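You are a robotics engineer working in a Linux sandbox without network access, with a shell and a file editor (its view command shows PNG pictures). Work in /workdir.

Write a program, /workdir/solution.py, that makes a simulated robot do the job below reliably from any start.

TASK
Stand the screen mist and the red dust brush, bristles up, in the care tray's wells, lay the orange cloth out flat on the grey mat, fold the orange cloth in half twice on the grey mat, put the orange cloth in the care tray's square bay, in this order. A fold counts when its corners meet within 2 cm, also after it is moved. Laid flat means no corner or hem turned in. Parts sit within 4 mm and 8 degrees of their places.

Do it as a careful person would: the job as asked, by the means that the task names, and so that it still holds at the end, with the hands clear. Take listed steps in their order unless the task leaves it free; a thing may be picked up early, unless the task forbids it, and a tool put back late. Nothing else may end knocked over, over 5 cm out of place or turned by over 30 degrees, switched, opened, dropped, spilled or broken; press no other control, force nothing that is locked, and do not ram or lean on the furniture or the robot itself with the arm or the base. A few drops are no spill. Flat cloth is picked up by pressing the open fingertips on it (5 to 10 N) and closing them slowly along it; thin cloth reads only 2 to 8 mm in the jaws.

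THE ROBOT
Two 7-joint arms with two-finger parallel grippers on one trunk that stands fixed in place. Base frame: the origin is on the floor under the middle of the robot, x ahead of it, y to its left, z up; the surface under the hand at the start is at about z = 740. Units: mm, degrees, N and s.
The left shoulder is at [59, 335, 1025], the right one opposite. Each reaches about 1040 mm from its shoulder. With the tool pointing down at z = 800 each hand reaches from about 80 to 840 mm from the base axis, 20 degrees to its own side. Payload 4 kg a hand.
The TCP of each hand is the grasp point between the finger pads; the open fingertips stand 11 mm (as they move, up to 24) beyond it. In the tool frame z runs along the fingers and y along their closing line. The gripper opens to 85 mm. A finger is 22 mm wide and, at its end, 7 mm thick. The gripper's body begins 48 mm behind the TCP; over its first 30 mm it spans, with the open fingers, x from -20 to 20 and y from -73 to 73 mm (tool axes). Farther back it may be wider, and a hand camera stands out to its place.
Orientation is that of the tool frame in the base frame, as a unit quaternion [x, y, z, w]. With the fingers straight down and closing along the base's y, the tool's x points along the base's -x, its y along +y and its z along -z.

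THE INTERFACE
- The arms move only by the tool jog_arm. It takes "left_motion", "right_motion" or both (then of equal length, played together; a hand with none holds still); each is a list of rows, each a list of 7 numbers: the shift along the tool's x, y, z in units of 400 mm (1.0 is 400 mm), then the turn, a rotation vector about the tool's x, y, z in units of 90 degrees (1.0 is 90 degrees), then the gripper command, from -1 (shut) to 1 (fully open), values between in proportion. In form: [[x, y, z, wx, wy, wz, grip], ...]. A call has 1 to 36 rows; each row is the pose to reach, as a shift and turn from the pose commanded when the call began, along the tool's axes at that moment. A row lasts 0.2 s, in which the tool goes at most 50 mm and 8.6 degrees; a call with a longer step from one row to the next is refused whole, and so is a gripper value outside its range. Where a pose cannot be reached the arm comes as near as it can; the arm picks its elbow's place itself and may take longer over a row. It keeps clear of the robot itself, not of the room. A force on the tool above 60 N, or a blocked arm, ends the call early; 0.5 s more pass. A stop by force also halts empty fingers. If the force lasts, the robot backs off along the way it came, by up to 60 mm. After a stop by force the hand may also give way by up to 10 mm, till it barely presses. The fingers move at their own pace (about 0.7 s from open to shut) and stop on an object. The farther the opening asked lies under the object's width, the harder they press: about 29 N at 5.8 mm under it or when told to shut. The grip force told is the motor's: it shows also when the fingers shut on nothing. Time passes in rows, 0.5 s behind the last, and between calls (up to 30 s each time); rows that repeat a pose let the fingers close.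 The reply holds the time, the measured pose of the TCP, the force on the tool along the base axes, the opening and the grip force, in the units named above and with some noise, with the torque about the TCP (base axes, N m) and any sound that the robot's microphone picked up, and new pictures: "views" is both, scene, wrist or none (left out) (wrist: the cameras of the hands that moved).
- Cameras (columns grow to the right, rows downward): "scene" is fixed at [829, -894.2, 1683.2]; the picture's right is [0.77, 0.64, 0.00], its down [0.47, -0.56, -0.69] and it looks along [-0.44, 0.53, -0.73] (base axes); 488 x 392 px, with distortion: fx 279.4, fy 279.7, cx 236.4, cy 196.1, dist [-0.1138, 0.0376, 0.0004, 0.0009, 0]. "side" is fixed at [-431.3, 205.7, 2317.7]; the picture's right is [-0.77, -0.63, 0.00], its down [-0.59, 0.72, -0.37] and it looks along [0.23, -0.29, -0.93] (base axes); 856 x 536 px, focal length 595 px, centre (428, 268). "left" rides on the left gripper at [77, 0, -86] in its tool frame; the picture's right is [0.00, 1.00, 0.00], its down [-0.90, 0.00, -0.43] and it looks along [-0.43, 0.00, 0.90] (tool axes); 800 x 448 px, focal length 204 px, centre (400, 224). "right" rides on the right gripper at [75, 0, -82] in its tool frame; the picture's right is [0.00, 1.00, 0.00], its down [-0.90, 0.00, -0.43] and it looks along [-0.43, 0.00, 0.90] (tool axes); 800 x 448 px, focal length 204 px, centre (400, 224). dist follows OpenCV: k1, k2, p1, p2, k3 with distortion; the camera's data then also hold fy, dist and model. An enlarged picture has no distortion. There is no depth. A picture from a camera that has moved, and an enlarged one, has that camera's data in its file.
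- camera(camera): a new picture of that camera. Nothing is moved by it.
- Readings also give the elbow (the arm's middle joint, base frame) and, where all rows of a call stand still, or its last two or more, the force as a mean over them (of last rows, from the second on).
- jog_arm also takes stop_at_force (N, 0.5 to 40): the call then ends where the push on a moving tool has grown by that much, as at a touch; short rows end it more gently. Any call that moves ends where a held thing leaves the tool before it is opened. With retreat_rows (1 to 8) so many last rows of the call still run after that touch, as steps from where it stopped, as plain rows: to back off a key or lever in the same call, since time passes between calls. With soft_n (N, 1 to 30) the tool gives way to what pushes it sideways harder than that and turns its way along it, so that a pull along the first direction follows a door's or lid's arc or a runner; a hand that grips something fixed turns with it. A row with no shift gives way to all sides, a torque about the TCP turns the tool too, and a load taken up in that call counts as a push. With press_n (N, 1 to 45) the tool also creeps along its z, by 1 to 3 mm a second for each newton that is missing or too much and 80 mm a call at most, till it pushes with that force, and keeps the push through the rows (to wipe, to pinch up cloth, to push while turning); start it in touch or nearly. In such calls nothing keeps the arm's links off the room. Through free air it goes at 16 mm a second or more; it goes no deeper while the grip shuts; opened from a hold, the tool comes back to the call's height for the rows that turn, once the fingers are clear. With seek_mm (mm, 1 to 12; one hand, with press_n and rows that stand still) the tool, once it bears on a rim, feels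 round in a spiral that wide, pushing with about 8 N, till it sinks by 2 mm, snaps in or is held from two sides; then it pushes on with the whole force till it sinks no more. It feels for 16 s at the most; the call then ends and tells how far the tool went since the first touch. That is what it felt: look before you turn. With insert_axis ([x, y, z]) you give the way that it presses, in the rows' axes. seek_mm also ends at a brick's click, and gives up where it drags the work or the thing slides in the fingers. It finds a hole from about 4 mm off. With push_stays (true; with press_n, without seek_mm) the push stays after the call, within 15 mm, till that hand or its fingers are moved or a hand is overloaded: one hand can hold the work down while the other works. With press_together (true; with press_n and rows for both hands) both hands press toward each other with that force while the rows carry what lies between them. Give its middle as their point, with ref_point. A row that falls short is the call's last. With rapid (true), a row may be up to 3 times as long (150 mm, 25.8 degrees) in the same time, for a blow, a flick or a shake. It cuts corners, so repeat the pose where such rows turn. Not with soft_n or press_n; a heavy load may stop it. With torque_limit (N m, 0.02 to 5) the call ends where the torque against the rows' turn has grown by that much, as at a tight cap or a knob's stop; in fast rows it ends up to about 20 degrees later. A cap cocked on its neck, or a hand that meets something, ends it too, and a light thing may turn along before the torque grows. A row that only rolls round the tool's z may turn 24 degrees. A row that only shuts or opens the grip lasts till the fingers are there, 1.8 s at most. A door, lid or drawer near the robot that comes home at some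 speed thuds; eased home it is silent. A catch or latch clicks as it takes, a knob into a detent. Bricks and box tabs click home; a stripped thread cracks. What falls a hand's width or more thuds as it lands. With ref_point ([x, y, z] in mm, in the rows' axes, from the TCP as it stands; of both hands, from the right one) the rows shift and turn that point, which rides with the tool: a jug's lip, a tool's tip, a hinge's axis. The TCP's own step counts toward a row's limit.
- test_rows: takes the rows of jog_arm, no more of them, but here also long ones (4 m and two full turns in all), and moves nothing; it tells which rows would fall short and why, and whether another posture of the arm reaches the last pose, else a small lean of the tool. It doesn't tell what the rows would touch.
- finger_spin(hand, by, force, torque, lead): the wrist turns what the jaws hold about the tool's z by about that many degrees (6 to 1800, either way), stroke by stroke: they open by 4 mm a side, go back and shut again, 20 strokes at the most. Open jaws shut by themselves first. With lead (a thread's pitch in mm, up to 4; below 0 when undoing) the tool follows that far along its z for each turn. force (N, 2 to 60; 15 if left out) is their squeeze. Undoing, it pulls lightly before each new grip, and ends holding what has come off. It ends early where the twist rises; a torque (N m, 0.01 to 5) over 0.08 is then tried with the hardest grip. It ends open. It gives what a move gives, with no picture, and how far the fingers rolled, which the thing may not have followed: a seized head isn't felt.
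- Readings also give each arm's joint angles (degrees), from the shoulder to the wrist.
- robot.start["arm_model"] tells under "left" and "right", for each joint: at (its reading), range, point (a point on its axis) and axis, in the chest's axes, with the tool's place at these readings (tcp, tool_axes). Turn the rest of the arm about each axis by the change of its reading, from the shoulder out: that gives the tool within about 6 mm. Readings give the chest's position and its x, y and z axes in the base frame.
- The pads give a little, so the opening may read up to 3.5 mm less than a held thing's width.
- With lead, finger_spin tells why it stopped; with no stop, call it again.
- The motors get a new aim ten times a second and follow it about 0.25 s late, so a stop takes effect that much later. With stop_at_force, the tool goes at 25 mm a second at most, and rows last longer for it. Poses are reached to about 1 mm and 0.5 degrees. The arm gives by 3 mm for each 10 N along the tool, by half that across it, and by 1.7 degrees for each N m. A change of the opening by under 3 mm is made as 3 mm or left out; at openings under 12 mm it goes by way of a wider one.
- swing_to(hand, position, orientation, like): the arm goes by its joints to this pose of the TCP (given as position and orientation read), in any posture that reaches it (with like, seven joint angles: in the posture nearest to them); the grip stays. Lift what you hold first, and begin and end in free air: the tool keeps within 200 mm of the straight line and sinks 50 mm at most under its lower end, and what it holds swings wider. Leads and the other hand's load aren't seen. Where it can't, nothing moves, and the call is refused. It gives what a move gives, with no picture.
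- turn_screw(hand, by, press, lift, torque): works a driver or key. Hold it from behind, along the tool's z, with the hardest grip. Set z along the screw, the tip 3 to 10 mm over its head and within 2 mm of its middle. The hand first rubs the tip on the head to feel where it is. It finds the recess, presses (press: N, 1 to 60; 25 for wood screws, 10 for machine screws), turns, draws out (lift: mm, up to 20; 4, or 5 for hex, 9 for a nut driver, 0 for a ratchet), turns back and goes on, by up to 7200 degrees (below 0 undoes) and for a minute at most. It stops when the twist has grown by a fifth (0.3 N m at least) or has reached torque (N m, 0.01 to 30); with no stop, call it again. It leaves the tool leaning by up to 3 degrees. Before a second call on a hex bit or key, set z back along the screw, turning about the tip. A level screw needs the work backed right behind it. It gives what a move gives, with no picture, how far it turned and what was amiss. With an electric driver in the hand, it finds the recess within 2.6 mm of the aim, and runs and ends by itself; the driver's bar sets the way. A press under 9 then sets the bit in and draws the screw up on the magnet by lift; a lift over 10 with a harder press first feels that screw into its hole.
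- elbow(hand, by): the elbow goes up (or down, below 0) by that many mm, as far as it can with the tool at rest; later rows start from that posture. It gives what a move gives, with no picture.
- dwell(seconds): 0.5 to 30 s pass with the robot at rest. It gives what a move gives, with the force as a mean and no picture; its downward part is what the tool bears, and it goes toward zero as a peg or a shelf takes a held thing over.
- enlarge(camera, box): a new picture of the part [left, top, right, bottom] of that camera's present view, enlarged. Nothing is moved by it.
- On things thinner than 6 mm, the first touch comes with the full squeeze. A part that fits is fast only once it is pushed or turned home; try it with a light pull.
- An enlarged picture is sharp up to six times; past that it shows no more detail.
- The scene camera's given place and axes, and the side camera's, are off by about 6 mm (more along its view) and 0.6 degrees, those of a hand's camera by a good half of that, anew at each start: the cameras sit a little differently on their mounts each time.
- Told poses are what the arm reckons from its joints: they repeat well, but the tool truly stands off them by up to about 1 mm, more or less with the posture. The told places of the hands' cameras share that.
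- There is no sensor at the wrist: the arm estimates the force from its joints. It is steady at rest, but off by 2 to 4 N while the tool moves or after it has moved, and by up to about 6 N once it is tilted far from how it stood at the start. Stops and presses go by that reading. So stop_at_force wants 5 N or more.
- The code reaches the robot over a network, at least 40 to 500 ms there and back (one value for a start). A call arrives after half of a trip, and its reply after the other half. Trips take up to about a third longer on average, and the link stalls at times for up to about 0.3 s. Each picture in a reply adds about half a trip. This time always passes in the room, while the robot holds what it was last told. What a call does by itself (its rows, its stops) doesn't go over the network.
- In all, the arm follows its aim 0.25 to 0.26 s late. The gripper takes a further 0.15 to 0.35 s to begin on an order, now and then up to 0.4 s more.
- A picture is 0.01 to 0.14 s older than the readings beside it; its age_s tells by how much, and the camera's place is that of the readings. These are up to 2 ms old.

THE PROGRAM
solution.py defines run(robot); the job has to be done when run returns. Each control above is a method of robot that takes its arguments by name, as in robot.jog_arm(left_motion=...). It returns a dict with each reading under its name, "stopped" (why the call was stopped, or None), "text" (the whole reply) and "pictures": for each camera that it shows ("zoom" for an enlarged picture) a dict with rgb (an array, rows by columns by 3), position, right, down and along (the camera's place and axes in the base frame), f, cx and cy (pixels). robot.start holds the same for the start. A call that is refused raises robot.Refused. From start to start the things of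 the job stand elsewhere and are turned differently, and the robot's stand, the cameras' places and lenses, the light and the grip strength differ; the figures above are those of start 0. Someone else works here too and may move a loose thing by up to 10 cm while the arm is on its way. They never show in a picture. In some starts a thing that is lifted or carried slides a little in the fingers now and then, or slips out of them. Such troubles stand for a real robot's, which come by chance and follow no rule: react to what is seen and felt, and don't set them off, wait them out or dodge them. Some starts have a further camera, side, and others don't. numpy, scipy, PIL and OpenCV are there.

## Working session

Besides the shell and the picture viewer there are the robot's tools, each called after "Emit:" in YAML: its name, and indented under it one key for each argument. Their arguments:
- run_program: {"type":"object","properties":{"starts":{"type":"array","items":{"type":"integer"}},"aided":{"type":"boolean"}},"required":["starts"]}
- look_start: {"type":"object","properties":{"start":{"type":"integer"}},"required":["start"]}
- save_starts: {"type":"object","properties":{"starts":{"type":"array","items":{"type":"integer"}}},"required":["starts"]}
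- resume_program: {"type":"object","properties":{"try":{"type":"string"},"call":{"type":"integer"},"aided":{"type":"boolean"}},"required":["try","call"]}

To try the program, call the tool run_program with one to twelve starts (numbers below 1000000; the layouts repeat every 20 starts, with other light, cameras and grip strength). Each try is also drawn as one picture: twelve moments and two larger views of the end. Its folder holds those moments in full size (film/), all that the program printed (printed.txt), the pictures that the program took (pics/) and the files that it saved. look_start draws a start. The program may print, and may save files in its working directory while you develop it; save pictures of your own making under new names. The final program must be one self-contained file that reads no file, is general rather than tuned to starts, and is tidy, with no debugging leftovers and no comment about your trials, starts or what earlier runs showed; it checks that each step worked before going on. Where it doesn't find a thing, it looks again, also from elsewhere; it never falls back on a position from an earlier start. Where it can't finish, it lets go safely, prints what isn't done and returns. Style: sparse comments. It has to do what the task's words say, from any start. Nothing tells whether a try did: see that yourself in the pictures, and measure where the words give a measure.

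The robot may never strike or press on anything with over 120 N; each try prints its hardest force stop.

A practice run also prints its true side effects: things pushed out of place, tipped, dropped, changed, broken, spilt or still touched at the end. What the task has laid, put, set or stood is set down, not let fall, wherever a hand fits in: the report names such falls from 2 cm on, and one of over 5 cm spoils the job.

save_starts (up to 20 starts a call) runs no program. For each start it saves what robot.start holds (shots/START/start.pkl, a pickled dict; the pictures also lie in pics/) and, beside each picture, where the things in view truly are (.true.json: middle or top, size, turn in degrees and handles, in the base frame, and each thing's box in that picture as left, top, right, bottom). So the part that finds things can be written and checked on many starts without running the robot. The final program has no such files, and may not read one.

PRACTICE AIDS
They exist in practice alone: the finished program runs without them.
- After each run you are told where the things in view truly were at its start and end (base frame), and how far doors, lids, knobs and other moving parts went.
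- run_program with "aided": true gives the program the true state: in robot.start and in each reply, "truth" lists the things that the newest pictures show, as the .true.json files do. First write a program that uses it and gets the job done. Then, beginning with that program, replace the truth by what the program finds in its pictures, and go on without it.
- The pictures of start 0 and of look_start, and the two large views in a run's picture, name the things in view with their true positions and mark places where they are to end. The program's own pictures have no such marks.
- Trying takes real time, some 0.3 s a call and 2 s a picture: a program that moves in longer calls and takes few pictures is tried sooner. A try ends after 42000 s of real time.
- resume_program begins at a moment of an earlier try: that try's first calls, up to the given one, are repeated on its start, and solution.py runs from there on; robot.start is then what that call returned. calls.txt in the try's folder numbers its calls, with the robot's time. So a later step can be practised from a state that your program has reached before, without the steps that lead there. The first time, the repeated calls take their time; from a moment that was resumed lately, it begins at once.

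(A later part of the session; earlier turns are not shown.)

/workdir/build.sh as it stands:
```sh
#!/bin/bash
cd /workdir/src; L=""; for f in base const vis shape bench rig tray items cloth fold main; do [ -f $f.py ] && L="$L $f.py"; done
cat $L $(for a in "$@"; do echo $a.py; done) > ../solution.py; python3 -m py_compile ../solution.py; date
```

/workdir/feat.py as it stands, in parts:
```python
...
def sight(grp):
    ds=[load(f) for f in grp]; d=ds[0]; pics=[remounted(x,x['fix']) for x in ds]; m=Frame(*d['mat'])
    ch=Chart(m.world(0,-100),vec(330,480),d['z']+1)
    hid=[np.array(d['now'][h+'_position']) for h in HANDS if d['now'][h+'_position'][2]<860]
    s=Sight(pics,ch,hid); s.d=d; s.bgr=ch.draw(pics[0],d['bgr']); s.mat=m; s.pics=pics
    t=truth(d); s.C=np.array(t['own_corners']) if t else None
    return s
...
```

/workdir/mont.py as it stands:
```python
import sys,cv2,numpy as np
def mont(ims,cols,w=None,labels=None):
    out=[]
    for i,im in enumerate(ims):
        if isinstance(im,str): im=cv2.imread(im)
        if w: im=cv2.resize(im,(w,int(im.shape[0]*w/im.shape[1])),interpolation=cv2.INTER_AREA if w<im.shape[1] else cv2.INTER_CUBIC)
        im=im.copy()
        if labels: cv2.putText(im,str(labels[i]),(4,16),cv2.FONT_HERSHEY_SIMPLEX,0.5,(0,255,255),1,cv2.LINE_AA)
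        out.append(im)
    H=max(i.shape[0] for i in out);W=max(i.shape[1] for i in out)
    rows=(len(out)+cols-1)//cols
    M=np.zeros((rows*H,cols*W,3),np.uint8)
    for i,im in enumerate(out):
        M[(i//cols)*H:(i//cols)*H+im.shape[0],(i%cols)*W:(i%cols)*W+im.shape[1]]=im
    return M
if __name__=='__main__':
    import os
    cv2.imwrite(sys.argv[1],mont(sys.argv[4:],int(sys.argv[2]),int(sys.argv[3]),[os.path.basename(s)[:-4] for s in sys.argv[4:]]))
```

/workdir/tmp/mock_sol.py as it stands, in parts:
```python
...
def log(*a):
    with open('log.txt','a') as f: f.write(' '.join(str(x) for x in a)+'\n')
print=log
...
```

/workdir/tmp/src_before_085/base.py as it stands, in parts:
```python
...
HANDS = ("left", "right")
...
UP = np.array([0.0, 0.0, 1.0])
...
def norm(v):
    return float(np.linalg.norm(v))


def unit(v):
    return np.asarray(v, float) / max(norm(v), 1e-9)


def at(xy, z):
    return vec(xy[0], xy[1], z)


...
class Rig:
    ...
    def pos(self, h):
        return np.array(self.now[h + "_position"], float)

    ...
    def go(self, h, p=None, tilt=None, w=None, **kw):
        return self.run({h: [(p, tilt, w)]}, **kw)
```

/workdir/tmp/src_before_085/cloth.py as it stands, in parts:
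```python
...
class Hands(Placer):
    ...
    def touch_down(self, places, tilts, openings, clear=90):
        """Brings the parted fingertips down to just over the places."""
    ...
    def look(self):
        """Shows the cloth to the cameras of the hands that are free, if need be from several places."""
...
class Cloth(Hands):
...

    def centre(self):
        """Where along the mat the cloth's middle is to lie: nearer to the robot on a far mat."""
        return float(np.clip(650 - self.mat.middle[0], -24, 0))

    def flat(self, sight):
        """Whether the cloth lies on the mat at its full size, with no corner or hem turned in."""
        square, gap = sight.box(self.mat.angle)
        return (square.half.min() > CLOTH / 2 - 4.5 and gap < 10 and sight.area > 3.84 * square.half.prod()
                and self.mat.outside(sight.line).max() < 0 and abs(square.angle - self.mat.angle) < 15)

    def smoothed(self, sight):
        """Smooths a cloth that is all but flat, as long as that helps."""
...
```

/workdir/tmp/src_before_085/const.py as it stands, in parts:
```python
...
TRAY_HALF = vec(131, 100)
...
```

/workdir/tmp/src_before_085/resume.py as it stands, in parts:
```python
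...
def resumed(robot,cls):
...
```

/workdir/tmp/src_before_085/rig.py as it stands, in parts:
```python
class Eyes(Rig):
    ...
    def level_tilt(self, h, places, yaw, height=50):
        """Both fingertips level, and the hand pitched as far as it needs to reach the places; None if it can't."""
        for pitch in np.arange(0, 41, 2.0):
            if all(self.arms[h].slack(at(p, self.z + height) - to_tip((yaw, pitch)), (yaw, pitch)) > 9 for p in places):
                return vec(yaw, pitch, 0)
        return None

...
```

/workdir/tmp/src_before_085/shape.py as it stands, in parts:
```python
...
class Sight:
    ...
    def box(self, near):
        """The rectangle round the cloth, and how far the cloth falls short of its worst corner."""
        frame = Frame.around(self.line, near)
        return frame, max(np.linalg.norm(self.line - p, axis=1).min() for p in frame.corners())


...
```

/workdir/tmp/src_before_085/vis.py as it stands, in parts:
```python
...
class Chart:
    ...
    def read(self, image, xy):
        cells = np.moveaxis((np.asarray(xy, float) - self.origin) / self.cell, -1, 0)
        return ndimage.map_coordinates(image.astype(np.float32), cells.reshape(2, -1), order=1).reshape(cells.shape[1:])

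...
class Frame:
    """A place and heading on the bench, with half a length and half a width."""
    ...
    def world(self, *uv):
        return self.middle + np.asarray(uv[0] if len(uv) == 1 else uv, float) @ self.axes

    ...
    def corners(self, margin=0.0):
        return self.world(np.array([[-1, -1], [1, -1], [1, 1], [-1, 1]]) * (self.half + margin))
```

```bash
cd /workdir && grep -n "OPEN\|PINCH\|>> \(lay_flat\|smooth\|stretch\|turn_over\)\|WAY" runs/084_start127/log.txt | tail -50; ls runs/084_start127/*look* | tail -16
```

```text
197:WAY -1
201:OPEN 93/96 box [9, -4] 0 [148.0, 148.7] gap 40.6 fill 0.940
209:OPEN 96/99 box [-7, -1] 0 [149.0, 149.2] gap 42.1 fill 0.961
217:OPEN 96/100 box [-3, 0] 0 [148.1, 149.5] gap 43.2 fill 0.963
218:>> smooth 
226:OPEN 96/100 box [-8, 0] 0 [149.1, 148.9] gap 42.2 fill 0.967
234:OPEN 96/100 box [-4, 1] 0 [148.1, 150.2] gap 44.8 fill 0.959
235:>> smooth 
236:   PINCH left start [499, 95] out 178 span 51.0 share 1.0 tilt [-92, 0, 0]
237:   PINCH right start [497, -182] out 177 span 51.0 share 1.0 tilt [87, 0, 0]
246:>> stretch 280.92
254:>> lay_flat None
255:WAY -1
259:OPEN 91/95 box [11, 0] 0 [147.7, 148.1] gap 41.5 fill 0.928
267:OPEN 96/100 box [-7, 0] 0 [149.0, 148.7] gap 42.4 fill 0.965
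275:OPEN 96/100 box [-4, 1] 0 [148.1, 149.8] gap 43.4 fill 0.962
276:>> smooth 
284:OPEN 96/100 box [-8, 1] 0 [148.7, 149.0] gap 41.9 fill 0.969
292:OPEN 95/100 box [-4, 2] 0 [148.0, 149.9] gap 45.5 fill 0.958
293:>> smooth 
294:   PINCH left start [499, 96] out -178 span 51.0 share 1.0 tilt [-89, 0, 0]
295:   PINCH right start [498, -182] out 176 span 51.0 share 1.0 tilt [87, 0, 0]
304:>> stretch 281.61
312:>> lay_flat None
313:WAY -1
317:OPEN 91/93 box [16, -2] 0 [145.7, 148.4] gap 42.3 fill 0.935
325:OPEN 96/100 box [-4, -3] -1 [148.7, 149.2] gap 42.4 fill 0.968
333:OPEN 96/100 box [-1, -2] -2 [148.3, 149.9] gap 43.9 fill 0.961
334:>> smooth 
342:OPEN 96/100 box [-7, -3] -2 [149.3, 149.1] gap 42.2 fill 0.967
350:OPEN 95/98 box [-3, -4] -2 [147.4, 150.6] gap 44.1 fill 0.954
351:>> smooth 
352:   PINCH left start [507, 95] out 178 span 51.0 share 1.0 tilt [-92, 0, 0]
353:   PINCH right start [496, -182] out 175 span 51.0 share 1.0 tilt [86, 0, 0]
362:>> stretch 281.4
370:>> lay_flat None
371:WAY -1
375:OPEN 93/97 box [11, 0] 0 [148.7, 148.6] gap 42.5 fill 0.935
383:OPEN 96/100 box [-7, 1] 0 [148.6, 148.8] gap 42.7 fill 0.964
391:OPEN 95/100 box [-4, 2] 0 [147.8, 150.4] gap 43.9 fill 0.953
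392:>> smooth 
400:OPEN 96/100 box [-8, 2] 1 [148.7, 149.2] gap 42.2 fill 0.965
408:OPEN 95/100 box [-4, 3] 0 [147.5, 150.6] gap 44.5 fill 0.954
409:>> smooth 
410:   PINCH left start [497, 96] out -176 span 51.0 share 1.0 tilt [-87, 0, 0]
411:   PINCH right start [502, -182] out 178 span 51.0 share 1.0 tilt [89, 0, 0]
420:>> stretch 283.48
428:>> lay_flat None
429:WAY -1
433:OPEN 91/94 box [14, -1] 0 [148.4, 148.2] gap 43.6 fill 0.927
runs/084_start127/k263_look_l.pkl
runs/084_start127/k264_look_r.pkl
runs/084_start127/k270_look_l.pkl
runs/084_start127/k271_look_r.pkl
runs/084_start127/k287_look_l.pkl
runs/084_start127/k288_look_r.pkl
runs/084_start127/k294_look_l.pkl
runs/084_start127/k295_look_r.pkl
runs/084_start127/k301_look_l.pkl
runs/084_start127/k302_look_r.pkl
runs/084_start127/k308_look_l.pkl
runs/084_start127/k309_look_r.pkl
runs/084_start127/k315_look_l.pkl
runs/084_start127/k316_look_r.pkl
runs/084_start127/k332_look_l.pkl
runs/084_start127/k333_look_r.pkl
```

```bash
cd /workdir && grep -n "OPEN" runs/084_start130/log.txt | tail -10; python3 kv.py 2 900 "084_start127/k18[0-1]_look*" "084_start130/k25[2-3]_look*"; ls runs/084_start127/k1[78]*look* runs/084_start130/k2[45]*look*
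```

```text
337:OPEN 97/100 box [-6, -5] 0 [149.3, 147.9] gap 15.0 fill 0.983
345:OPEN 97/100 box [-1, -8] 0 [148.1, 148.9] gap 15.8 fill 0.977
370:OPEN 94/99 box [10, 1] 0 [148.1, 147.5] gap 18.5 fill 0.957
378:OPEN 96/100 box [-10, 4] 1 [147.9, 147.8] gap 15.7 fill 0.980
386:OPEN 96/100 box [-4, 1] 2 [148.6, 148.1] gap 15.5 fill 0.978
395:OPEN 97/100 box [-7, 2] 2 [150.3, 147.7] gap 16.0 fill 0.973
403:OPEN 97/100 box [-3, 0] 1 [150.6, 148.1] gap 16.1 fill 0.967
418:OPEN 88/94 box [-1, -1] 2 [146.1, 148.2] gap 50.7 fill 0.907
426:OPEN 89/94 box [-7, 1] 3 [146.6, 147.4] gap 33.9 fill 0.923
434:OPEN 92/97 box [1, -1] 3 [148.1, 149.1] gap 27.9 fill 0.928
runs/084_start127/k173_look_l.pkl
runs/084_start127/k174_look_r.pkl
runs/084_start127/k180_look_l.pkl
runs/084_start127/k181_look_r.pkl
runs/084_start130/k245_look_l.pkl
runs/084_start130/k246_look_r.pkl
runs/084_start130/k252_look_l.pkl
runs/084_start130/k253_look_r.pkl
```

View /workdir/tmp/a.png

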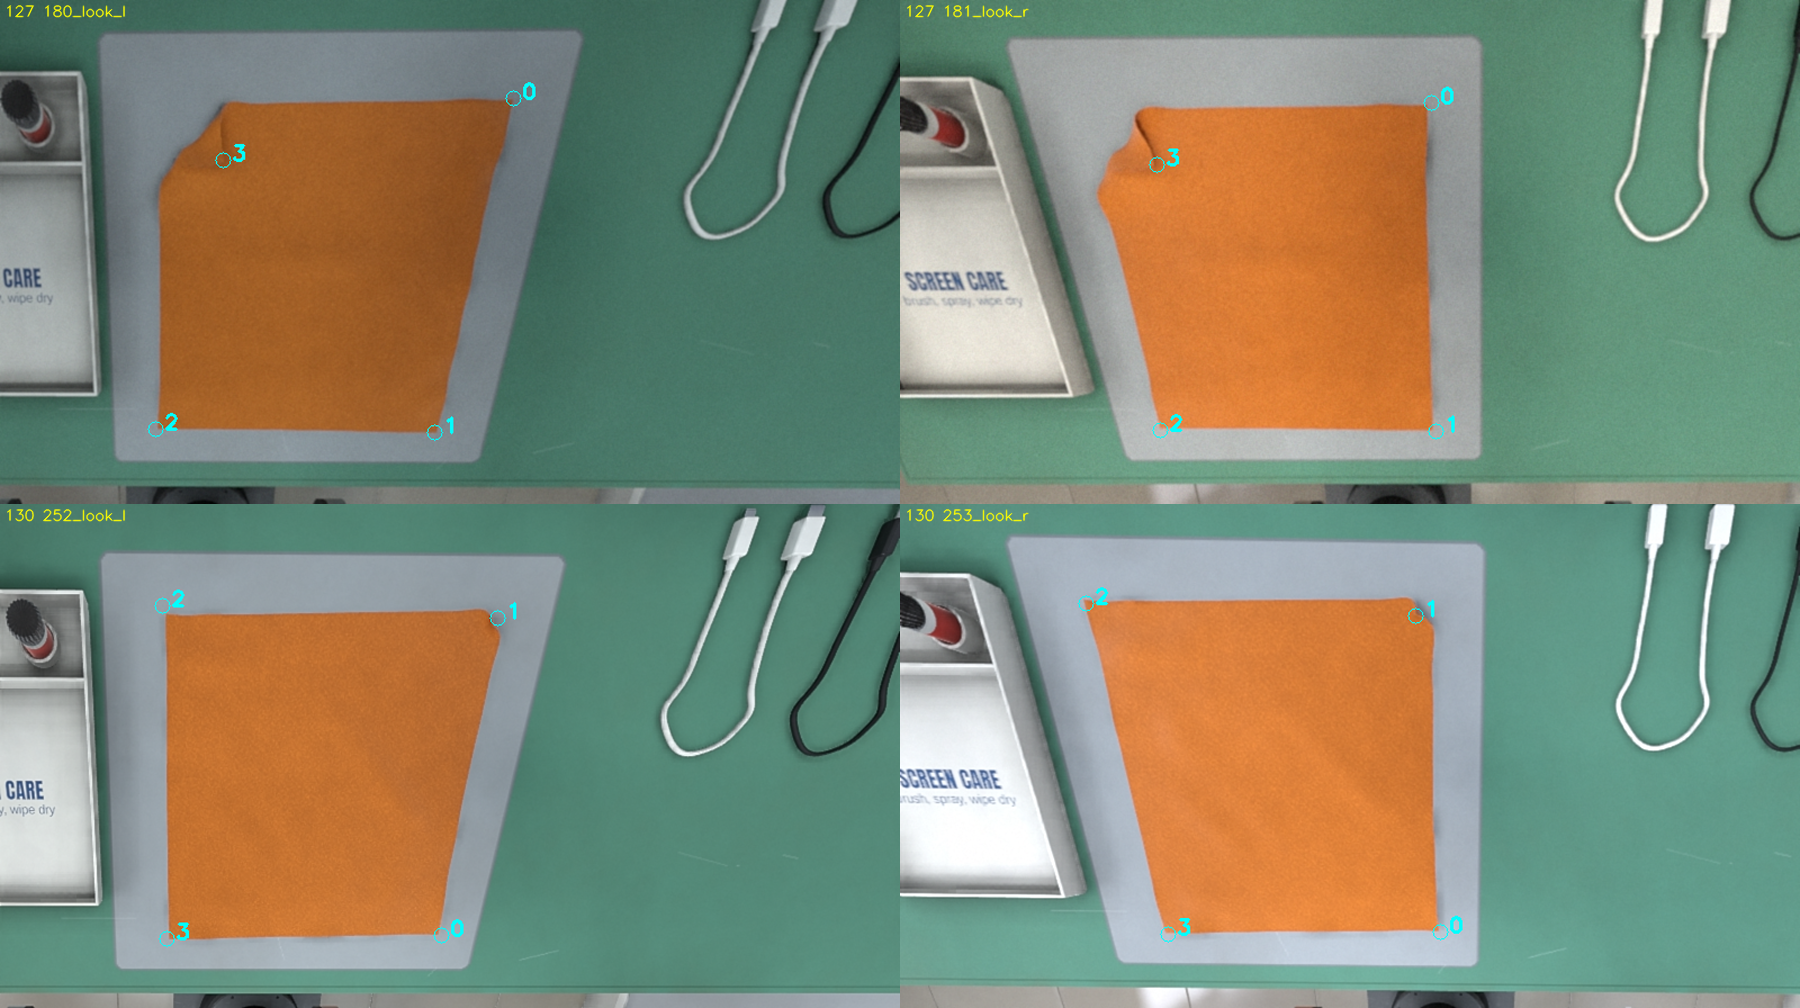

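```bash
cd /workdir && cat mkresume.py; cat src/exp41.py src/exp42.py src/guard.py; cat tmp/last.sh; ls shots | tr '\n' ' '; cat src/rig.py; grep -n "^#18[0-2] " runs/084_start127/log.txt; sed -n '178,184p' runs/084_start127/calls.txt | cut -c1-150; nproc
```

```text
"""usage: mkresume.py try:call ...  -> src/resume.py with what a resumed program lacks"""
import sys,pickle,base64,zlib,re,glob,numpy as np
out=[]
for a in sys.argv[1:]:
    t,c=a.split(':'); k=int(re.search(r'start(\d+)',t)[1])
    st=None
    for f in (f'runs/{t}/start.pkl',f'shots/{k}/start.pkl'):
        try: st=pickle.load(open(f,'rb')); break
        except FileNotFoundError: pass
    st={n:v for n,v in st.items() if n not in('text','truth')}
    st['pictures']={h:dict(st['pictures'][h],rgb=np.zeros((448,800,3),np.uint8)) for h in('left','right')}
    fixes={};mat=None;z=740
    for f in sorted(glob.glob(f'runs/{t}/k*.pkl')):
        d=pickle.load(open(f,'rb')); fixes[d['hand']]=d['fix']; mat=d['mat']; z=d['z']
    out.append(dict(name=a,start=st,fixes=fixes,mat=mat,z=z))
blob=base64.b64encode(zlib.compress(pickle.dumps(out))).decode()
open('src/resume.py','w').write(f'''
import base64 as _b64, zlib as _zlib
_STATES=_pickle.loads(_zlib.decompress(_b64.b64decode("{blob}")))
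def resumed(robot,cls):
    now=dict(robot.start)
    log('resume keys',[k for k in now])
    T={{t['name']:t for t in now.get('truth') or []}}
    def miss(s):
        d=norm(np.array(s['start']['chest position'])-now['chest position'])+100*norm(np.array(s['start']['chest axes'])-now['chest axes']) if 'chest position' in now else 0
        return d+(norm(np.array(T['grey mat']['top'][:2])-s['mat'][0]) if 'grey mat' in T else 0)
    s=min(_STATES,key=miss); log('resumed',s['name'])
    class Proxy:
        start=s['start']
        def __getattr__(self,n): return getattr(robot,n)
    g=cls(Proxy()); g.now.update(now); g.fixes=s['fixes']; g.mat=Frame(*s['mat']); g.z=s['z']; g.name=s['name']
    g.opening={{h:0.0 if g.width(h)<12 else min(85.0,g.width(h)) for h in HANDS}}
    return g
''')

def sp(g,tag,h='left'): 
    c=corners_now(g); log('SP',tag,spread4(g),ints(c-c.mean(0)*vec(1,1,0)-vec(0,0,740)),ints(c.mean(0)-g.tip(h)))
def run(robot):
    g=resumed(robot,Folder); n=ticket(); log('TICKET',n); H='left'
    g.tray=Frame((638,265.5),0,TRAY_HALF); bay=Frame(g.tray.world(BAY,0),0,BAY_HALF)
    span,gap,roll,press=[(42,4,4.0,9),(32,4,5,9),(56,4,3.5,9)][n]
    out=toward(135); tip=vec(446,-56)
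    g.run({'right':[g.rest_pose('right')],'left':[(at(tip,g.z+70),(45,0),span)]})
    def eye(r=45,lo=-10): g.picture('right',g.tip(H)+np.array([[a,b,c] for a in(-r,r) for b in(-r,r) for c in(lo,25)]))
    s=Sight.of([g.picture(H,lift_to(Frame(tip,0,(60,60)).corners(),g.z))],Chart(tip,vec(50,50),g.z+3)); tip=s.tip_toward(out); log('tip',tip)
    k=Pinch.at_hem(tip+out*(gap+3.5),-out,span); k.tilt=rolled(vec(45,0,0),out,roll)
    if not g.touch_down({H:k.start},{H:k.tilt},{H:span},50): return
    g.run({H:[(None,)]},hold=4,press_n=press); sp(g,'press')
    p0=g.pos(H)
    g.run({H:[(p0+at(k.middle(w)-k.middle(span),0),None,w) for w in np.linspace(span,13,7)[1:]]},hold=1,press_n=press); sp(g,'13')
    g.run({H:[(g.pos(H)+UP*1.0-at(out,0)*5,None,0)]},hold=3); sp(g,'shut')
    g.grips[H]=k; t0=g.tip(H)[:2]
    def pose(xy,z,a,w=None): return g.ridge_pose(H,xy,g.z+z,vec(a-90,0,0),toward(a),0,w)
    g.carry({H:[pose(t0+out*8,25,135)]},step=10); sp(g,'25')
    for u,v,hgt,a in((-105,-290,22,112),(-92,-190,36,97),(-88,-110,56,90),(-60,-62,60,72),(-20,-20,56,58),(18,18,42,50),(42,42,14,45)):
        q=bay.world(u,v); g.carry({H:[pose(q,hgt,a)]},step=20); sp(g,v)
    g.run({H:[pose(q+toward(45)*w/2,12,45,w) for w in(10,20,30,36,36)]}); sp(g,'open'); tips(g,H,90); g.go(H,g.pos(H)+UP*50,step=15); sp(g,'free')
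    g.in_bay(bay)

def run(robot):
    g=resumed(robot,Folder)
    g.tray=Frame((638,265.5),0,TRAY_HALF); bay=Frame(g.tray.world(BAY,0),0,BAY_HALF)
    g.stow(Frame((521,-131),0,vec(75,75)),bay,42); g.in_bay(bay)

_run=run
def run(robot):
    try: _run(robot)
    except Exception:
        import traceback; log('CRASH',traceback.format_exc())
#!/bin/bash
cd /workdir; D=$(ls -d runs/[0-9]*_start* | sort | tail -1); date; echo $D
cut -c1-170 $D/log.txt | sed 's/jog_ //; s/ C\[\[.*//' | grep -v "enla\|came\|resume"
python3 kv.py ${1:-3} ${2:-520} "${D#runs/}/k*"
0 1 10 105 11 12 13 14 15 16 17 18 19 2 3 4 5 6 60 61 62 63 66 67 69 7 70 74 8 9 

class Eyes(Rig):
    """The rig with its hand cameras, calibrated on the mat."""

    def __init__(self, robot):
        super().__init__(robot)
        self.fixes = {h: np.zeros(6) for h in HANDS}
        self.z = BENCH_Z
        self.mat = self.tray = None

    def raw_picture(self, h):
        return self.call("camera", camera=h)["pictures"][h]

    def picture(self, h, points=None):
        """A picture of the hand's camera, enlarged to the points if there are any."""
        if points is None:
            return remounted(self.raw_picture(h), self.fixes[h])
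        first = self.robot.start["pictures"][h]
        carry = self.rot(h) * Rotation.from_quat(self.robot.start[h + "_orientation"]).inv()
        camera = dict(first, **{k: carry.apply(np.array(first[k])) for k in ("right", "down", "along")})
        camera["position"] = self.pos(h) + carry.apply(first["position"] - self.robot.start[h + "_position"])
        uv, size = project(camera, points), np.array(first["rgb"].shape[1::-1])
        low = np.clip(uv.min(0), 0, size - 40)
        box = np.r_[low, np.clip(uv.max(0), low + 40, size)].astype(int).tolist()
        return remounted(self.call("enlarge", camera=h, box=box)["pictures"]["zoom"], self.fixes[h])

    def rest_pose(self, h):
        return vec(470, 260 * SIDE[h], 1070), (0, 12)

    def lean_to_reach(self, h, p, tilt, spare=18.0):
        """The tilt, leaned away from the shoulder just enough to reach p without folding the wrist too far."""
        arm = self.arms[h]
        away = toward(heading(p - arm.shoulder))
        for extra in np.arange(0, 75, 2.0):
            turn = Rotation.from_rotvec(at((away[1], -away[0]), 0) * extra, degrees=True) * turn_of(tilt)
            fingers = turn.apply([0, 0, 1])
            wrist = p - fingers * arm.hand_length - arm.shoulder
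            rise = np.degrees(np.arcsin(wrist[2] / norm(wrist)))
            bend = np.degrees(np.arccos(min(1.0, norm(wrist) / arm.length))) * 1.15
            lean = np.degrees(np.arctan2(fingers[:2] @ away, -fingers[2]))
            if arm.length - norm(wrist) > spare and rise - bend - lean < 15:
                break
        leaned = tilt_of(turn)
        leaned[0] = tilt[0] + wrap(leaned[0] - tilt[0])
        return leaned

    def reachable(self, h, p, yaw, pitch=0.0, spare=18.0):
        return self.lean_to_reach(h, p, (yaw, pitch, 0), spare)

    def level_tilt(self, h, places, yaw, height=50):
        """Both fingertips level, and the hand pitched as far as it needs to reach the places; None if it can't."""
        for pitch in np.arange(0, 41, 2.0):
            if all(self.arms[h].slack(at(p, self.z + height) - to_tip((yaw, pitch)), (yaw, pitch)) > 9 for p in places):
                return vec(yaw, pitch, 0)
        return None

    def rise(self, hands, height=120):
        paths = {}
        for h in hands:
            p = at(self.pos(h), max(self.pos(h)[2], self.z + height))
            paths[h] = [(p, self.lean_to_reach(h, p, self.tilt(h)))]
        self.run(paths)

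    def unwind(self, h):
        """Swings an arm whose wrist has flipped over back to its working posture; tells whether it had to."""
        joints = self.now[h + "_joint angles"]
        flipped = joints[5] < 0 or abs(joints[4]) > 100
        if flipped:
            self.rise([h], 250)
            self.swing(h, *self.rest_pose(h))
        return flipped

    def survey(self):
        """Brings both arms to their working posture, finds the mat and calibrates the cameras on it."""
        for h in HANDS:
            p, tilt = self.rest_pose(h)
            if not self.swing(h, p, tilt):
                self.go(h, p, self.tilt(h))
                self.swing(h, p + vec(40, 60 * SIDE[h], 40), tilt)
        views = []
        for shift in (vec(0, 0, 0), vec(130, 0, 30), vec(30, 200, 60), vec(30, -200, 60)):
            self.run({h: [(self.rest_pose(h)[0] + shift, (0, 12), 85)] for h in HANDS})
            views += [(h, self.raw_picture(h)) for h in HANDS]
            self.mat = find_mat([pic for _, pic in views], self.z)
            if self.mat:
                break
        else:
            raise GiveUp("the grey mat was not found")
        for back, out, height, yaw, pitch in ((40, 200, 210, -70, 5), (90, 190, 190, 0, 35), (90, 150, 240, 60, 0)):
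            paths = {}
            for h in HANDS:
                p = at(self.mat.world(-back, out * SIDE[h]), self.z + height)
                p[0] = max(p[0], 420 + 2 * pitch)
                paths[h] = [(p, self.reachable(h, p, yaw * SIDE[h], pitch))]
            self.run(paths, hold=1)
            views += [(h, self.raw_picture(h)) for h in HANDS]
        self.mat, self.z, self.fixes = fit_mounts(views, self.mat, self.z)
232:#180 Nones/2052 enla look<_lk C[[759,-198,741],[462,-192,741],[465,107,741],[712,47,746]] 1.0
233:#181 Nones/2053 enla look<_lk C[[759,-198,741],[462,-192,741],[465,107,741],[712,47,746]] 1.0
238:#182 344.6s/2061 jog_ touch_down<pinch | l [500,94,810] [-92,0,0] w51.2 F[0,1,-1] | r [498,-181,810] [87,0,0] w51.2 F[-1,-1,1] C[[759,-198,741],[462,-192,741],[465,107,741],[712,47,746]] 1.0
178 337.5 s jog_arm
179 340.4 s jog_arm
180 340.6 s enlarge
181 340.9 s enlarge
182 344.6 s jog_arm
183 345.9 s jog_arm
184 347.6 s jog_arm
2
```

Emit:
save_starts:
  starts: [127,130,80]

```text
shots/127: start.pkl, pics/000_scene.true.json, pics/000_right.true.json, pics/000_left.true.json, pics/000_side.true.json
shots/130: start.pkl, pics/000_scene.true.json, pics/000_right.true.json, pics/000_left.true.json, pics/000_side.true.json
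shots/80: start.pkl, pics/000_scene.true.json, pics/000_right.true.json, pics/000_left.true.json, pics/000_side.true.json
```

```bash
cd /workdir && python3 - <<'E'
import glob,re
for f in sorted(glob.glob('runs/0[6-8]*_start*/log.txt')):
    L=open(f).read().split('\n'); n=0; out=[]
    for l in L:
        m=re.match(r'#(\d+) ([\d.]+)s',l)
        if m: n=m[1]; t=m[2]
        m=re.match(r'OPEN (\d+)/(\d+).*\[([\d.]+), ([\d.]+)\] gap ([\d.]+) fill ([\d.]+)',l)
        if m and int(m[1])>=93: out.append(f"{n}:{m[1]}/{m[2]},g{float(m[5]):.0f},h{min(float(m[3]),float(m[4])):.0f}")
        if l.startswith('>> spread'): out.append('FLAT')
    if len(out)>2: print(f[5:-8],' '.join(out[:16]))
E
```

```text
070_start82 211:94/99,g12,h148 218:95/99,g11,h148 225:95/99,g11,h148 232:96/100,g10,h148 256:98/100,g5,h148 263:98/100,g5,h149 FLAT
070_start83 217:94/97,g12,h148 224:98/100,g10,h149 231:99/100,g4,h149 FLAT
070_start84 120:93/98,g17,h148 134:93/97,g19,h148 237:93/98,g7,h148 244:94/100,g7,h149 251:98/100,g3,h149 258:98/100,g3,h148 FLAT
070_start85 238:96/100,g8,h147 245:98/100,g8,h149 FLAT
070_start87 159:93/99,g7,h148 166:95/100,g5,h148 173:96/100,g5,h147 FLAT
070_start88 145:94/98,g16,h148 152:96/100,g10,h149 FLAT
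070_start91 127:96/100,g3,h148 134:97/100,g3,h149 FLAT
071_start102 203:93/98,g6,h148 210:93/98,g7,h148 217:94/98,g5,h148 234:93/98,g16,h147 241:94/98,g16,h148 248:95/99,g12,h147 255:95/99,g10,h148 262:96/100,g7,h148 FLAT
071_start103 119:95/98,g7,h146 126:98/100,g5,h149 FLAT 261:95/99,g28,h148 268:96/100,g19,h148 275:97/100,g12,h148 316:95/99,g24,h148 323:95/99,g20,h149 330:94/98,g9,h147
071_start104 205:93/96,g12,h146 212:96/98,g11,h147 219:97/100,g7,h148 FLAT
071_start105 98:93/96,g11,h146 105:95/99,g9,h147 112:97/100,g5,h148 FLAT 223:96/100,g11,h148 230:97/100,g7,h148 FLAT
071_start112 123:94/95,g6,h148 130:96/100,g7,h149 137:97/100,g6,h149 FLAT 300:93/96,g42,h148 307:94/97,g46,h147 314:93/95,g38,h146
071_start114 181:93/96,g20,h148 195:93/98,g24,h148 219:93/100,g20,h148 226:96/100,g12,h149 233:98/100,g6,h148 FLAT
071_start116 167:93/96,g23,h149 174:95/99,g22,h149 262:94/97,g16,h147 269:99/100,g6,h150 FLAT
071_start86 189:94/96,g11,h149 196:97/100,g11,h149 203:98/100,g7,h149 FLAT
071_start89 186:95/100,g10,h148 193:97/100,g4,h148 224:95/99,g16,h148 231:97/100,g5,h148 238:98/100,g4,h149 FLAT
084_start120 106:94/97,g9,h148 113:98/100,g4,h149 120:98/100,g3,h149 FLAT 252:96/99,g9,h148 FLAT 303:93/98,g6,h147
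084_start122 203:93/97,g11,h146 210:94/98,g12,h147 217:94/97,g10,h148 234:94/96,g7,h148 241:98/100,g5,h149 248:98/100,g4,h149 FLAT
084_start125 194:93/98,g10,h148 201:94/98,g9,h148 208:98/100,g4,h149 215:98/100,g4,h149 FLAT
084_start127 127:95/97,g42,h148 134:94/97,g44,h147 151:93/96,g41,h148 158:96/99,g42,h149 165:96/100,g43,h148 172:96/100,g42,h149 179:96/100,g45,h148 203:96/100,g42,h149 210:96/100,g43,h148 217:96/100,g42,h149 224:95/100,g46,h148 248:96/100,g42,h149 255:96/100,g44,h148 262:96/100,g42,h149 269:95/98,g44,h147 286:93/97,g42,h149
084_start130 230:95/100,g18,h148 237:96/99,g15,h148 244:97/100,g15,h148 251:97/100,g16,h148 268:94/99,g18,h148 275:96/100,g16,h148 282:96/100,g16,h148 289:97/100,g16,h148 296:97/100,g16,h148
084_start135 140:96/100,g6,h149 FLAT 249:94/97,g28,h148 283:95/99,g10,h148 290:98/100,g10,h149 297:99/100,g5,h149 FLAT
084_start137 205:93/97,g22,h149 212:95/100,g16,h149 236:95/98,g7,h148 243:95/99,g7,h148 FLAT
084_start139 246:93/97,g27,h148 253:94/98,g27,h149 260:97/100,g12,h149 267:98/100,g9,h149 FLAT
```

```bash
cd /workdir && cat src/base.py | sed -n 60,198p; python3 mkresume.py 084_start127:181 084_start130:253; grep -n "^#25[2-4] " runs/084_start130/log.txt | cut -c1-200; grep "^TRAY" runs/084_start127/log.txt runs/084_start130/log.txt
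```

```text
    return turned


def tip_length(opening):
    """How far the fingertips stand beyond the TCP."""
    return np.sqrt(57 ** 2 - (opening / 2 - 6) ** 2) - 33


def to_tip(tilt, opening=0.0):
    """From the TCP to the lowest edge of the fingertips."""
    x, _, z = turn_of(tilt).as_matrix().T
    return z * tip_length(opening) - x * 11 * np.clip(x[2] * 10, -1, 1)


class Arm:
    """Kinematics of one arm, from the model that the robot gives."""

    def __init__(self, start, hand):
        model = start["arm_model"][hand]
        chest, axes = np.array(start["chest position"]), np.array(start["chest axes"])
        self.zero = np.array(model["at"])
        self.range = np.array(model["range"])
        self.points = np.array(model["point"]) @ axes + chest
        self.axes = np.array(model["axis"]) @ axes
        self.tcp = np.array(model["tcp"]) @ axes + chest
        self.tool = (np.array(model["tool_axes"]) @ axes).T
        self.shoulder = self.points[1]
        self.length = norm(self.points[3] - self.points[1]) + norm(self.points[5] - self.points[3])
        self.hand_length = norm(self.tcp - self.points[5])
        self.home = vec(0, 25, 0, 90, 0, 65, 0)

    def forward(self, joints):
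        p, tool = self.tcp, self.tool
        turns = Rotation.from_rotvec(self.axes * (joints - self.zero)[:, None], degrees=True).as_matrix()
        for point, turn in zip(self.points[::-1], turns[::-1]):
            p, tool = point + turn @ (p - point), turn @ tool
        return p, tool

    def posture(self, p, tilt):
        """Joint angles near the home posture for a pose, and the miss in mm."""
        goal = turn_of(tilt).as_matrix()

        def miss(q):
            tcp, tool = self.forward(q)
            return np.r_[tcp - p, 200 * (tool - goal).ravel(), 0.02 * (q - self.home)]

        fit = optimize.least_squares(miss, self.home, bounds=(self.range[:, 0] + 2, self.range[:, 1] - 2), max_nfev=40)
        return fit.x, norm(fit.fun[:12])

    def slack(self, p, tilt):
        """How much farther the arm could stretch at this pose."""
        return self.length - norm(p - turn_of(tilt).apply([0, 0, self.hand_length]) - self.shoulder)


class Rig:
    """Moves the hands to poses in the base frame and keeps the newest readings."""

    def __init__(self, robot):
        self.robot = robot
        self.now = dict(robot.start)
        self.arms = {h: Arm(robot.start, h) for h in HANDS}
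        self.opening = {h: 0.0 if self.now[h + "_grip_force"] > 5 else min(85.0, self.width(h)) for h in HANDS}

    def call(self, name, **kw):
        reply = getattr(self.robot, name)(**kw)
        self.now.update(reply)
        return reply

    def pos(self, h):
        return np.array(self.now[h + "_position"], float)

    def rot(self, h):
        return Rotation.from_quat(self.now[h + "_orientation"])

    def tilt(self, h):
        yaw, pitch, roll = tilt_of(self.rot(h))
        return vec(wrap(yaw + 45 * SIDE[h]) - 45 * SIDE[h], pitch, roll)

    def width(self, h):
        return self.now[h + "_grip_width"]

    def force(self, h):
        return np.array(self.now[h + "_contact_force"], float)

    def swing(self, h, p, tilt):
        joints, _ = self.arms[h].posture(p, tilt)
        try:
            self.call("swing_to", hand=h, position=p.tolist(), orientation=turn_of(tilt).as_quat().tolist(),
                      like=joints.tolist())
        except self.robot.Refused:
            return False
        return norm(self.pos(h) - p) < 20

    def plan(self, paths, step, turn):
        """Cuts paths of (position, tilt, opening) into rows that the hands play together; None keeps a value."""
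        last = {h: (self.pos(h), self.tilt(h), self.opening[h]) for h in paths}
        out = {h: [] for h in paths}
        for i in range(max(len(path) for path in paths.values())):
            goal, count = {}, 1
            for h, path in paths.items():
                p, tilt, w = (tuple(path[min(i, len(path) - 1)]) + (None, None))[:3]
                p = last[h][0] if p is None else p
                tilt = last[h][1] if tilt is None else np.r_[tilt, 0, 0][:3]
                goal[h] = (p, tilt, last[h][2] if w is None else w)
                change = np.abs(tilt - last[h][1])
                count = max(count, norm(p - last[h][0]) / step, (np.hypot(*change[:2]) + change[2]) / turn)
            shares = np.linspace(0, 1, int(np.ceil(count)) + 1)[1:]
            for h in paths:
                (p0, t0, _), (p1, t1, w) = last[h], goal[h]
                out[h] += [(p0 + (p1 - p0) * s, t0 + (t1 - t0) * s, w) for s in shares]
            last = goal
        return out

    def run(self, paths, step=48.0, turn=8.2, hold=0, **kw):
        """Plays the paths; tells whether every hand got to the end of its own."""
        plan = {h: rows + rows[-1:] * hold for h, rows in self.plan(paths, step, turn).items()}
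        for i in range(0, len(next(iter(plan.values()))), 36):
            motions = {}
            for h, rows in plan.items():
                p0, back = self.pos(h), self.rot(h).inv()
                motions[h + "_motion"] = [np.r_[back.apply(p - p0) / 400,
                                                (back * turn_of(tilt)).as_rotvec(degrees=True) / 90,
                                                np.clip(w / 42.5 - 1, -1, 1)].tolist()
                                          for p, tilt, w in rows[i:i + 36]]
            try:
                reply = self.call("jog_arm", **motions, **kw)
            except self.robot.Refused:
                return False
            arrived = not reply["stopped"]
            for h, rows in plan.items():
                p, tilt, self.opening[h] = rows[i:i + 36][-1]
                off = np.degrees((self.rot(h).inv() * turn_of(tilt)).magnitude())
                arrived &= "press_n" in kw or (norm(self.pos(h) - p) < 8 and off < 4)
            if not arrived:
                return False
        return True

    def go(self, h, p=None, tilt=None, w=None, **kw):
        return self.run({h: [(p, tilt, w)]}, **kw)
343:#252 Nones/3834 enla look<_lk C[[469,-52,741],[752,-36,750],[762,248,743],[464,244,741]] 1.0
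344:#253 Nones/3836 enla look<_lk C[[469,-52,741],[752,-36,750],[762,248,743],[464,244,741]] 1.0
349:#254 498.9s/3844 jog_ touch_down<pinch | l [501,233,811] [-90,0,0] w51.2 F[-2,0,0] | r [506,-37,811] [93,0,0] w51.2 F[0,-1,1] C[[469,-52,741],[752,-36,750],[762,248,743],[464,244,741]] 1.0
runs/084_start127/log.txt:TRAY [634.8 265.9] 0.0
runs/084_start127/log.txt:TRAY [634.8 265.3] 0.0
runs/084_start130/log.txt:TRAY [636.4 414.3] -0.0
runs/084_start130/log.txt:TRAY [637.3 414.3] 0.0
```

```bash
cd /workdir && python3 - <<'E'
p='src/cloth.py'; s=open(p).read()
s=s.replace('''    def centre(self):''','''    def stroke(self, sight, press):
        """One hand holds the cloth down; the other strokes the worst corner outward, so that a turned tip rolls open."""
        square, gap = sight.box(self.mat.angle)
        corner = max(square.corners(), key=lambda p: np.linalg.norm(sight.line - p, axis=1).min())
        out, length = unit(corner - square.middle), 2 * gap + 20
        h, holder = HANDS if out @ square.axes[1] > 0 else HANDS[::-1]
        starts = {h: corner - out * length, holder: square.middle - out * 120}
        tilts = {h: self.level_tilt(h, [starts[h], corner], square.angle), holder: self.level_tilt(holder, [starts[holder]], square.angle)}
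        if all(tilt is not None for tilt in tilts.values()) and self.touch_down(starts, tilts, {h: 0, holder: 40}, 60):
            self.go(holder, hold=4, press_n=14, push_stays=True)
            self.run({h: [(None,)] * 4 + [(self.pos(h) + at(out, 0) * (length + 8),)]}, step=5, press_n=press)
            self.run({h: [(self.pos(h) + UP * 45,)] for h in HANDS}, step=25)

    def centre(self):''')
open(p,'w').write(s)
E
cat > src/exp44.py <<'E'

def run(robot):
    g=resumed(robot,Folder)
    g.tray=Frame(g.mat.world(20,310),0,TRAY_HALF)
    s=g.look()
    for press in(5,8):
        g.stroke(s,press); s=g.look()
        if s.box(0)[1]<10: break
    s=g.smoothed(s); log('FLAT',g.flat(s))
E
./build.sh dev blog resume exp44 guard
```

```text
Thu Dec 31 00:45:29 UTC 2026
```

Emit:
resume_program:
  try: "084_start127"
  call: 181
  aided: true

```text
start 127: the program ran to its end; ended at 422 s after 47 calls; force stops 0; side effects: none; picture: runs/086_start127/film.png
truly, at the start (base frame, mm): screen mist middle [444.0, 254.0, 785.0], turned 36.0 degrees; red dust brush middle [468.0, 188.0, 768.0], turned 24.0 degrees; orange cloth middle [524.0, -261.0, 758.0], its own corners [[550.0, -269.0, 749.0], [546.0, -350.0, 741.0], [525.0, -241.0, 768.0], [588.0, -169.0, 741.0]], 29% lying open; grey mat top [618.0, -45.0, 740.0], turned -90.0 degrees; care tray's square bay top [607.0, 265.0, 744.0], turned -90.0 degrees; care tray middle [638.0, 265.0, 755.0], turned -90.0 degrees
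truly, at the end (base frame, mm): screen mist middle [737.0, 325.0, 789.0], turned 34.0 degrees; red dust brush middle [734.0, 209.0, 772.0], turned 22.0 degrees; orange cloth middle [610.0, 11.0, 741.0], its own corners [[756.0, -141.0, 741.0], [459.0, -128.0, 741.0], [468.0, 168.0, 741.0], [731.0, 147.0, 756.0]], 96% lying open; grey mat top [618.0, -45.0, 740.0], turned -90.0 degrees; care tray's square bay top [605.0, 270.0, 744.0], turned -92.0 degrees; care tray middle [636.0, 270.0, 755.0], turned -92.0 degrees; white charging lead middle [717.0, -410.0, 742.0]
```

```bash
cd /workdir && tmp/last.sh 4 450
```

```text
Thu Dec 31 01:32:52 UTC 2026
runs/086_start127
#1 342.3s/2299 look<_lk | l [526,94,1060] [0,8,0] w85.2 F[-1,1,0] | r [528,-235,1059] [0,8,0] w85.2 F[0,-1,1]
OPEN 96/100 box [-5, 0] 0 [148.1, 150.2] gap 44.4 fill 0.959
#4 345.6s/2307 touch_down<stroke | l [694,29,813] [-1,6,0] w0.0 F[0,0,1] | r [526,-129,812] [0,0,0] w40.0 F[0,0,0]
#5 346.9s/2311 touch_down<stroke | l [693,26,771] [0,6,0] w0.0 F[0,1,2] | r [527,-130,765] [0,0,0] w40.0 F[-1,-1,2]
#6 348.6s/2321 stroke | r [528,-129,764] [0,0,0] w40.5 F[-2,-2,15] T-0.10 r-0.1
#7 354.9s/2370 stroke | l [772,104,765] [-1,6,-1] w0.0 F[-7,-4,6] T-0.25 r-0.8
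#8 356.7s/2382 stroke | l [775,109,810] [0,6,0] w0.0 F[-1,0,-2] | r [527,-130,801] [0,0,0] w40.0 F[0,-1,-1]
#9 359.6s/2387 look<_lk | l [525,94,1059] [0,8,0] w85.2 F[-1,1,1] | r [526,-236,1059] [0,8,0] w85.2 F[-1,0,0]
OPEN 83/87 box [29, 40] -3 [140.7, 151.4] gap 26.1 fill 0.874
#12 363.2s/2395 touch_down<stroke | l [560,99,813] [-4,0,0] w0.0 F[0,2,-1] | r [722,-97,812] [-4,0,0] w40.0 F[0,0,0]
#13 364.6s/2399 touch_down<stroke | l [561,98,768] [-4,0,0] w0.0 F[-1,0,1] | r [722,-98,766] [-4,0,0] w40.0 F[0,0,1]
#14 366.3s/2408 stroke | r [722,-98,764] [-4,0,0] w40.5 F[-4,-3,14] T-0.09 r-0.2
#15 371.2s/2464 stroke | l [513,154,765] [-4,1,-1] w0.0 F[4,-5,7] T-0.30 r-0.7
#16 372.4s/2475 stroke | l [510,160,804] [-4,0,0] w0.0 F[0,1,0] | r [722,-98,800] [-4,0,0] w40.0 F[0,-1,0]
#17 375.3s/2483 look<_lk | l [527,95,1060] [0,8,0] w84.8 F[-1,0,0] | r [527,-236,1059] [0,8,0] w85.2 F[0,0,0]
OPEN 88/91 box [13, 55] -2 [146.4, 151.2] gap 30.4 fill 0.883
#20 378.2s/2494 touch_down<tug | l [502,144,812] [-3,0,0] w19.5 F[-1,0,0] | r [491,-96,813] [-2,0,0] w20.0 F[0,0,1]
#21 379.6s/2499 touch_down<tug | l [501,142,768] [-2,0,0] w19.5 F[-1,1,0] | r [491,-98,768] [-2,0,0] w20.0 F[0,-1,0]
#22 382.3s/2531 tug<smooth | l [480,151,765] [-2,1,0] w20.0 F[5,-1,5] T-0.16 r-0.4 | r [467,-104,766] [-2,1,0] w20.0 F[4,2,6] T0.02 r0.1
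#23 383.3s/2538 tug<smooth | l [475,153,807] [-2,0,0] w19.5 F[1,0,0] | r [463,-106,807] [-2,0,0] w20.0 F[0,-1,-1]
#24 386.4s/2547 look<_lk | l [527,95,1058] [0,8,0] w84.8 F[-1,0,0] | r [528,-236,1059] [0,8,0] w85.2 F[-1,-1,0]
OPEN 92/95 box [-6, 61] -2 [148.8, 151.3] gap 27.3 fill 0.914
#27 389.9s/2559 touch_down<tug | l [732,130,814] [-3,0,0] w20.5 F[0,1,0] | r [744,-120,814] [-3,2,0] w20.5 F[-1,0,0]
#28 391.3s/2565 touch_down<tug | l [731,129,767] [-2,0,0] w20.5 F[-1,1,0] | r [743,-118,768] [-2,2,0] w20.5 F[1,-1,0]
#29 393.4s/2587 tug<smooth | l [738,132,765] [-2,0,0] w20.8 F[-6,-1,7] T-0.29 r-0.3 | r [750,-121,766] [-2,2,0] w20.5 F[-5,2,8] T-0.07 r0.4
#30 394.4s/2597 tug<smooth | l [739,135,804] [-2,0,0] w20.5 F[-1,-1,-1] | r [752,-125,806] [-2,2,0] w20.5 F[-1,0,-1]
#31 397.3s/2606 look<_lk | l [527,95,1060] [0,8,0] w85.2 F[-1,0,1] | r [527,-234,1060] [0,8,0] w85.2 F[0,0,1]
OPEN 92/96 box [-2, 59] -1 [148.0, 151.6] gap 28.2 fill 0.913
>> smooth 
#34 401.0s/2618 touch_down<tug | l [482,147,815] [-1,0,0] w20.0 F[-2,-1,-2] | r [476,-104,813] [-1,0,0] w20.0 F[0,0,0]
#35 402.3s/2622 touch_down<tug | l [482,148,767] [-1,0,0] w20.0 F[0,2,3] | r [477,-104,768] [-2,0,0] w20.0 F[1,0,2]
#36 404.4s/2642 tug<smooth | l [473,151,765] [-1,0,0] w20.0 F[4,0,5] T-0.18 r-0.5 | r [468,-107,765] [-2,1,0] w20.0 F[3,1,6] T0.13 r0.2
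#37 406.2s/2654 tug<smooth | l [471,152,807] [-1,0,0] w20.0 F[-2,0,0] | r [466,-108,808] [-2,0,0] w20.0 F[0,0,-1]
#38 409.2s/2665 look<_lk | l [526,95,1059] [0,8,0] w85.2 F[-2,0,1] | r [528,-233,1060] [0,8,0] w85.2 F[0,0,0]
OPEN 93/96 box [-6, 59] -2 [149.0, 149.9] gap 28.1 fill 0.925
#41 412.8s/2678 touch_down<tug | l [734,120,814] [-2,0,0] w20.5 F[-1,0,0] | r [742,-119,814] [-2,2,0] w20.5 F[0,0,0]
#42 414.9s/2692 touch_down<tug | l [733,120,767] [-2,0,0] w20.5 F[-1,2,0] | r [743,-120,768] [-2,2,0] w20.5 F[0,-1,1]
#43 417.0s/2719 tug<smooth | l [740,128,765] [-3,0,0] w20.5 F[-2,0,4] T-0.41 r-0.5 | r [752,-127,766] [-2,2,0] w20.5 F[-3,2,5] T0.01 r0.1
#44 418.1s/2731 tug<smooth | l [741,131,805] [-2,0,0] w20.5 F[-1,0,-1] | r [752,-129,806] [-2,2,0] w20.5 F[0,0,0]
#45 420.9s/2741 look<_lk | l [526,95,1059] [0,8,0] w85.2 F[-3,0,0] | r [527,-236,1060] [0,8,0] w85.2 F[0,0,0]
OPEN 93/96 box [-5, 58] -1 [148.2, 150.4] gap 27.4 fill 0.926
>> smooth 
FLAT False
```

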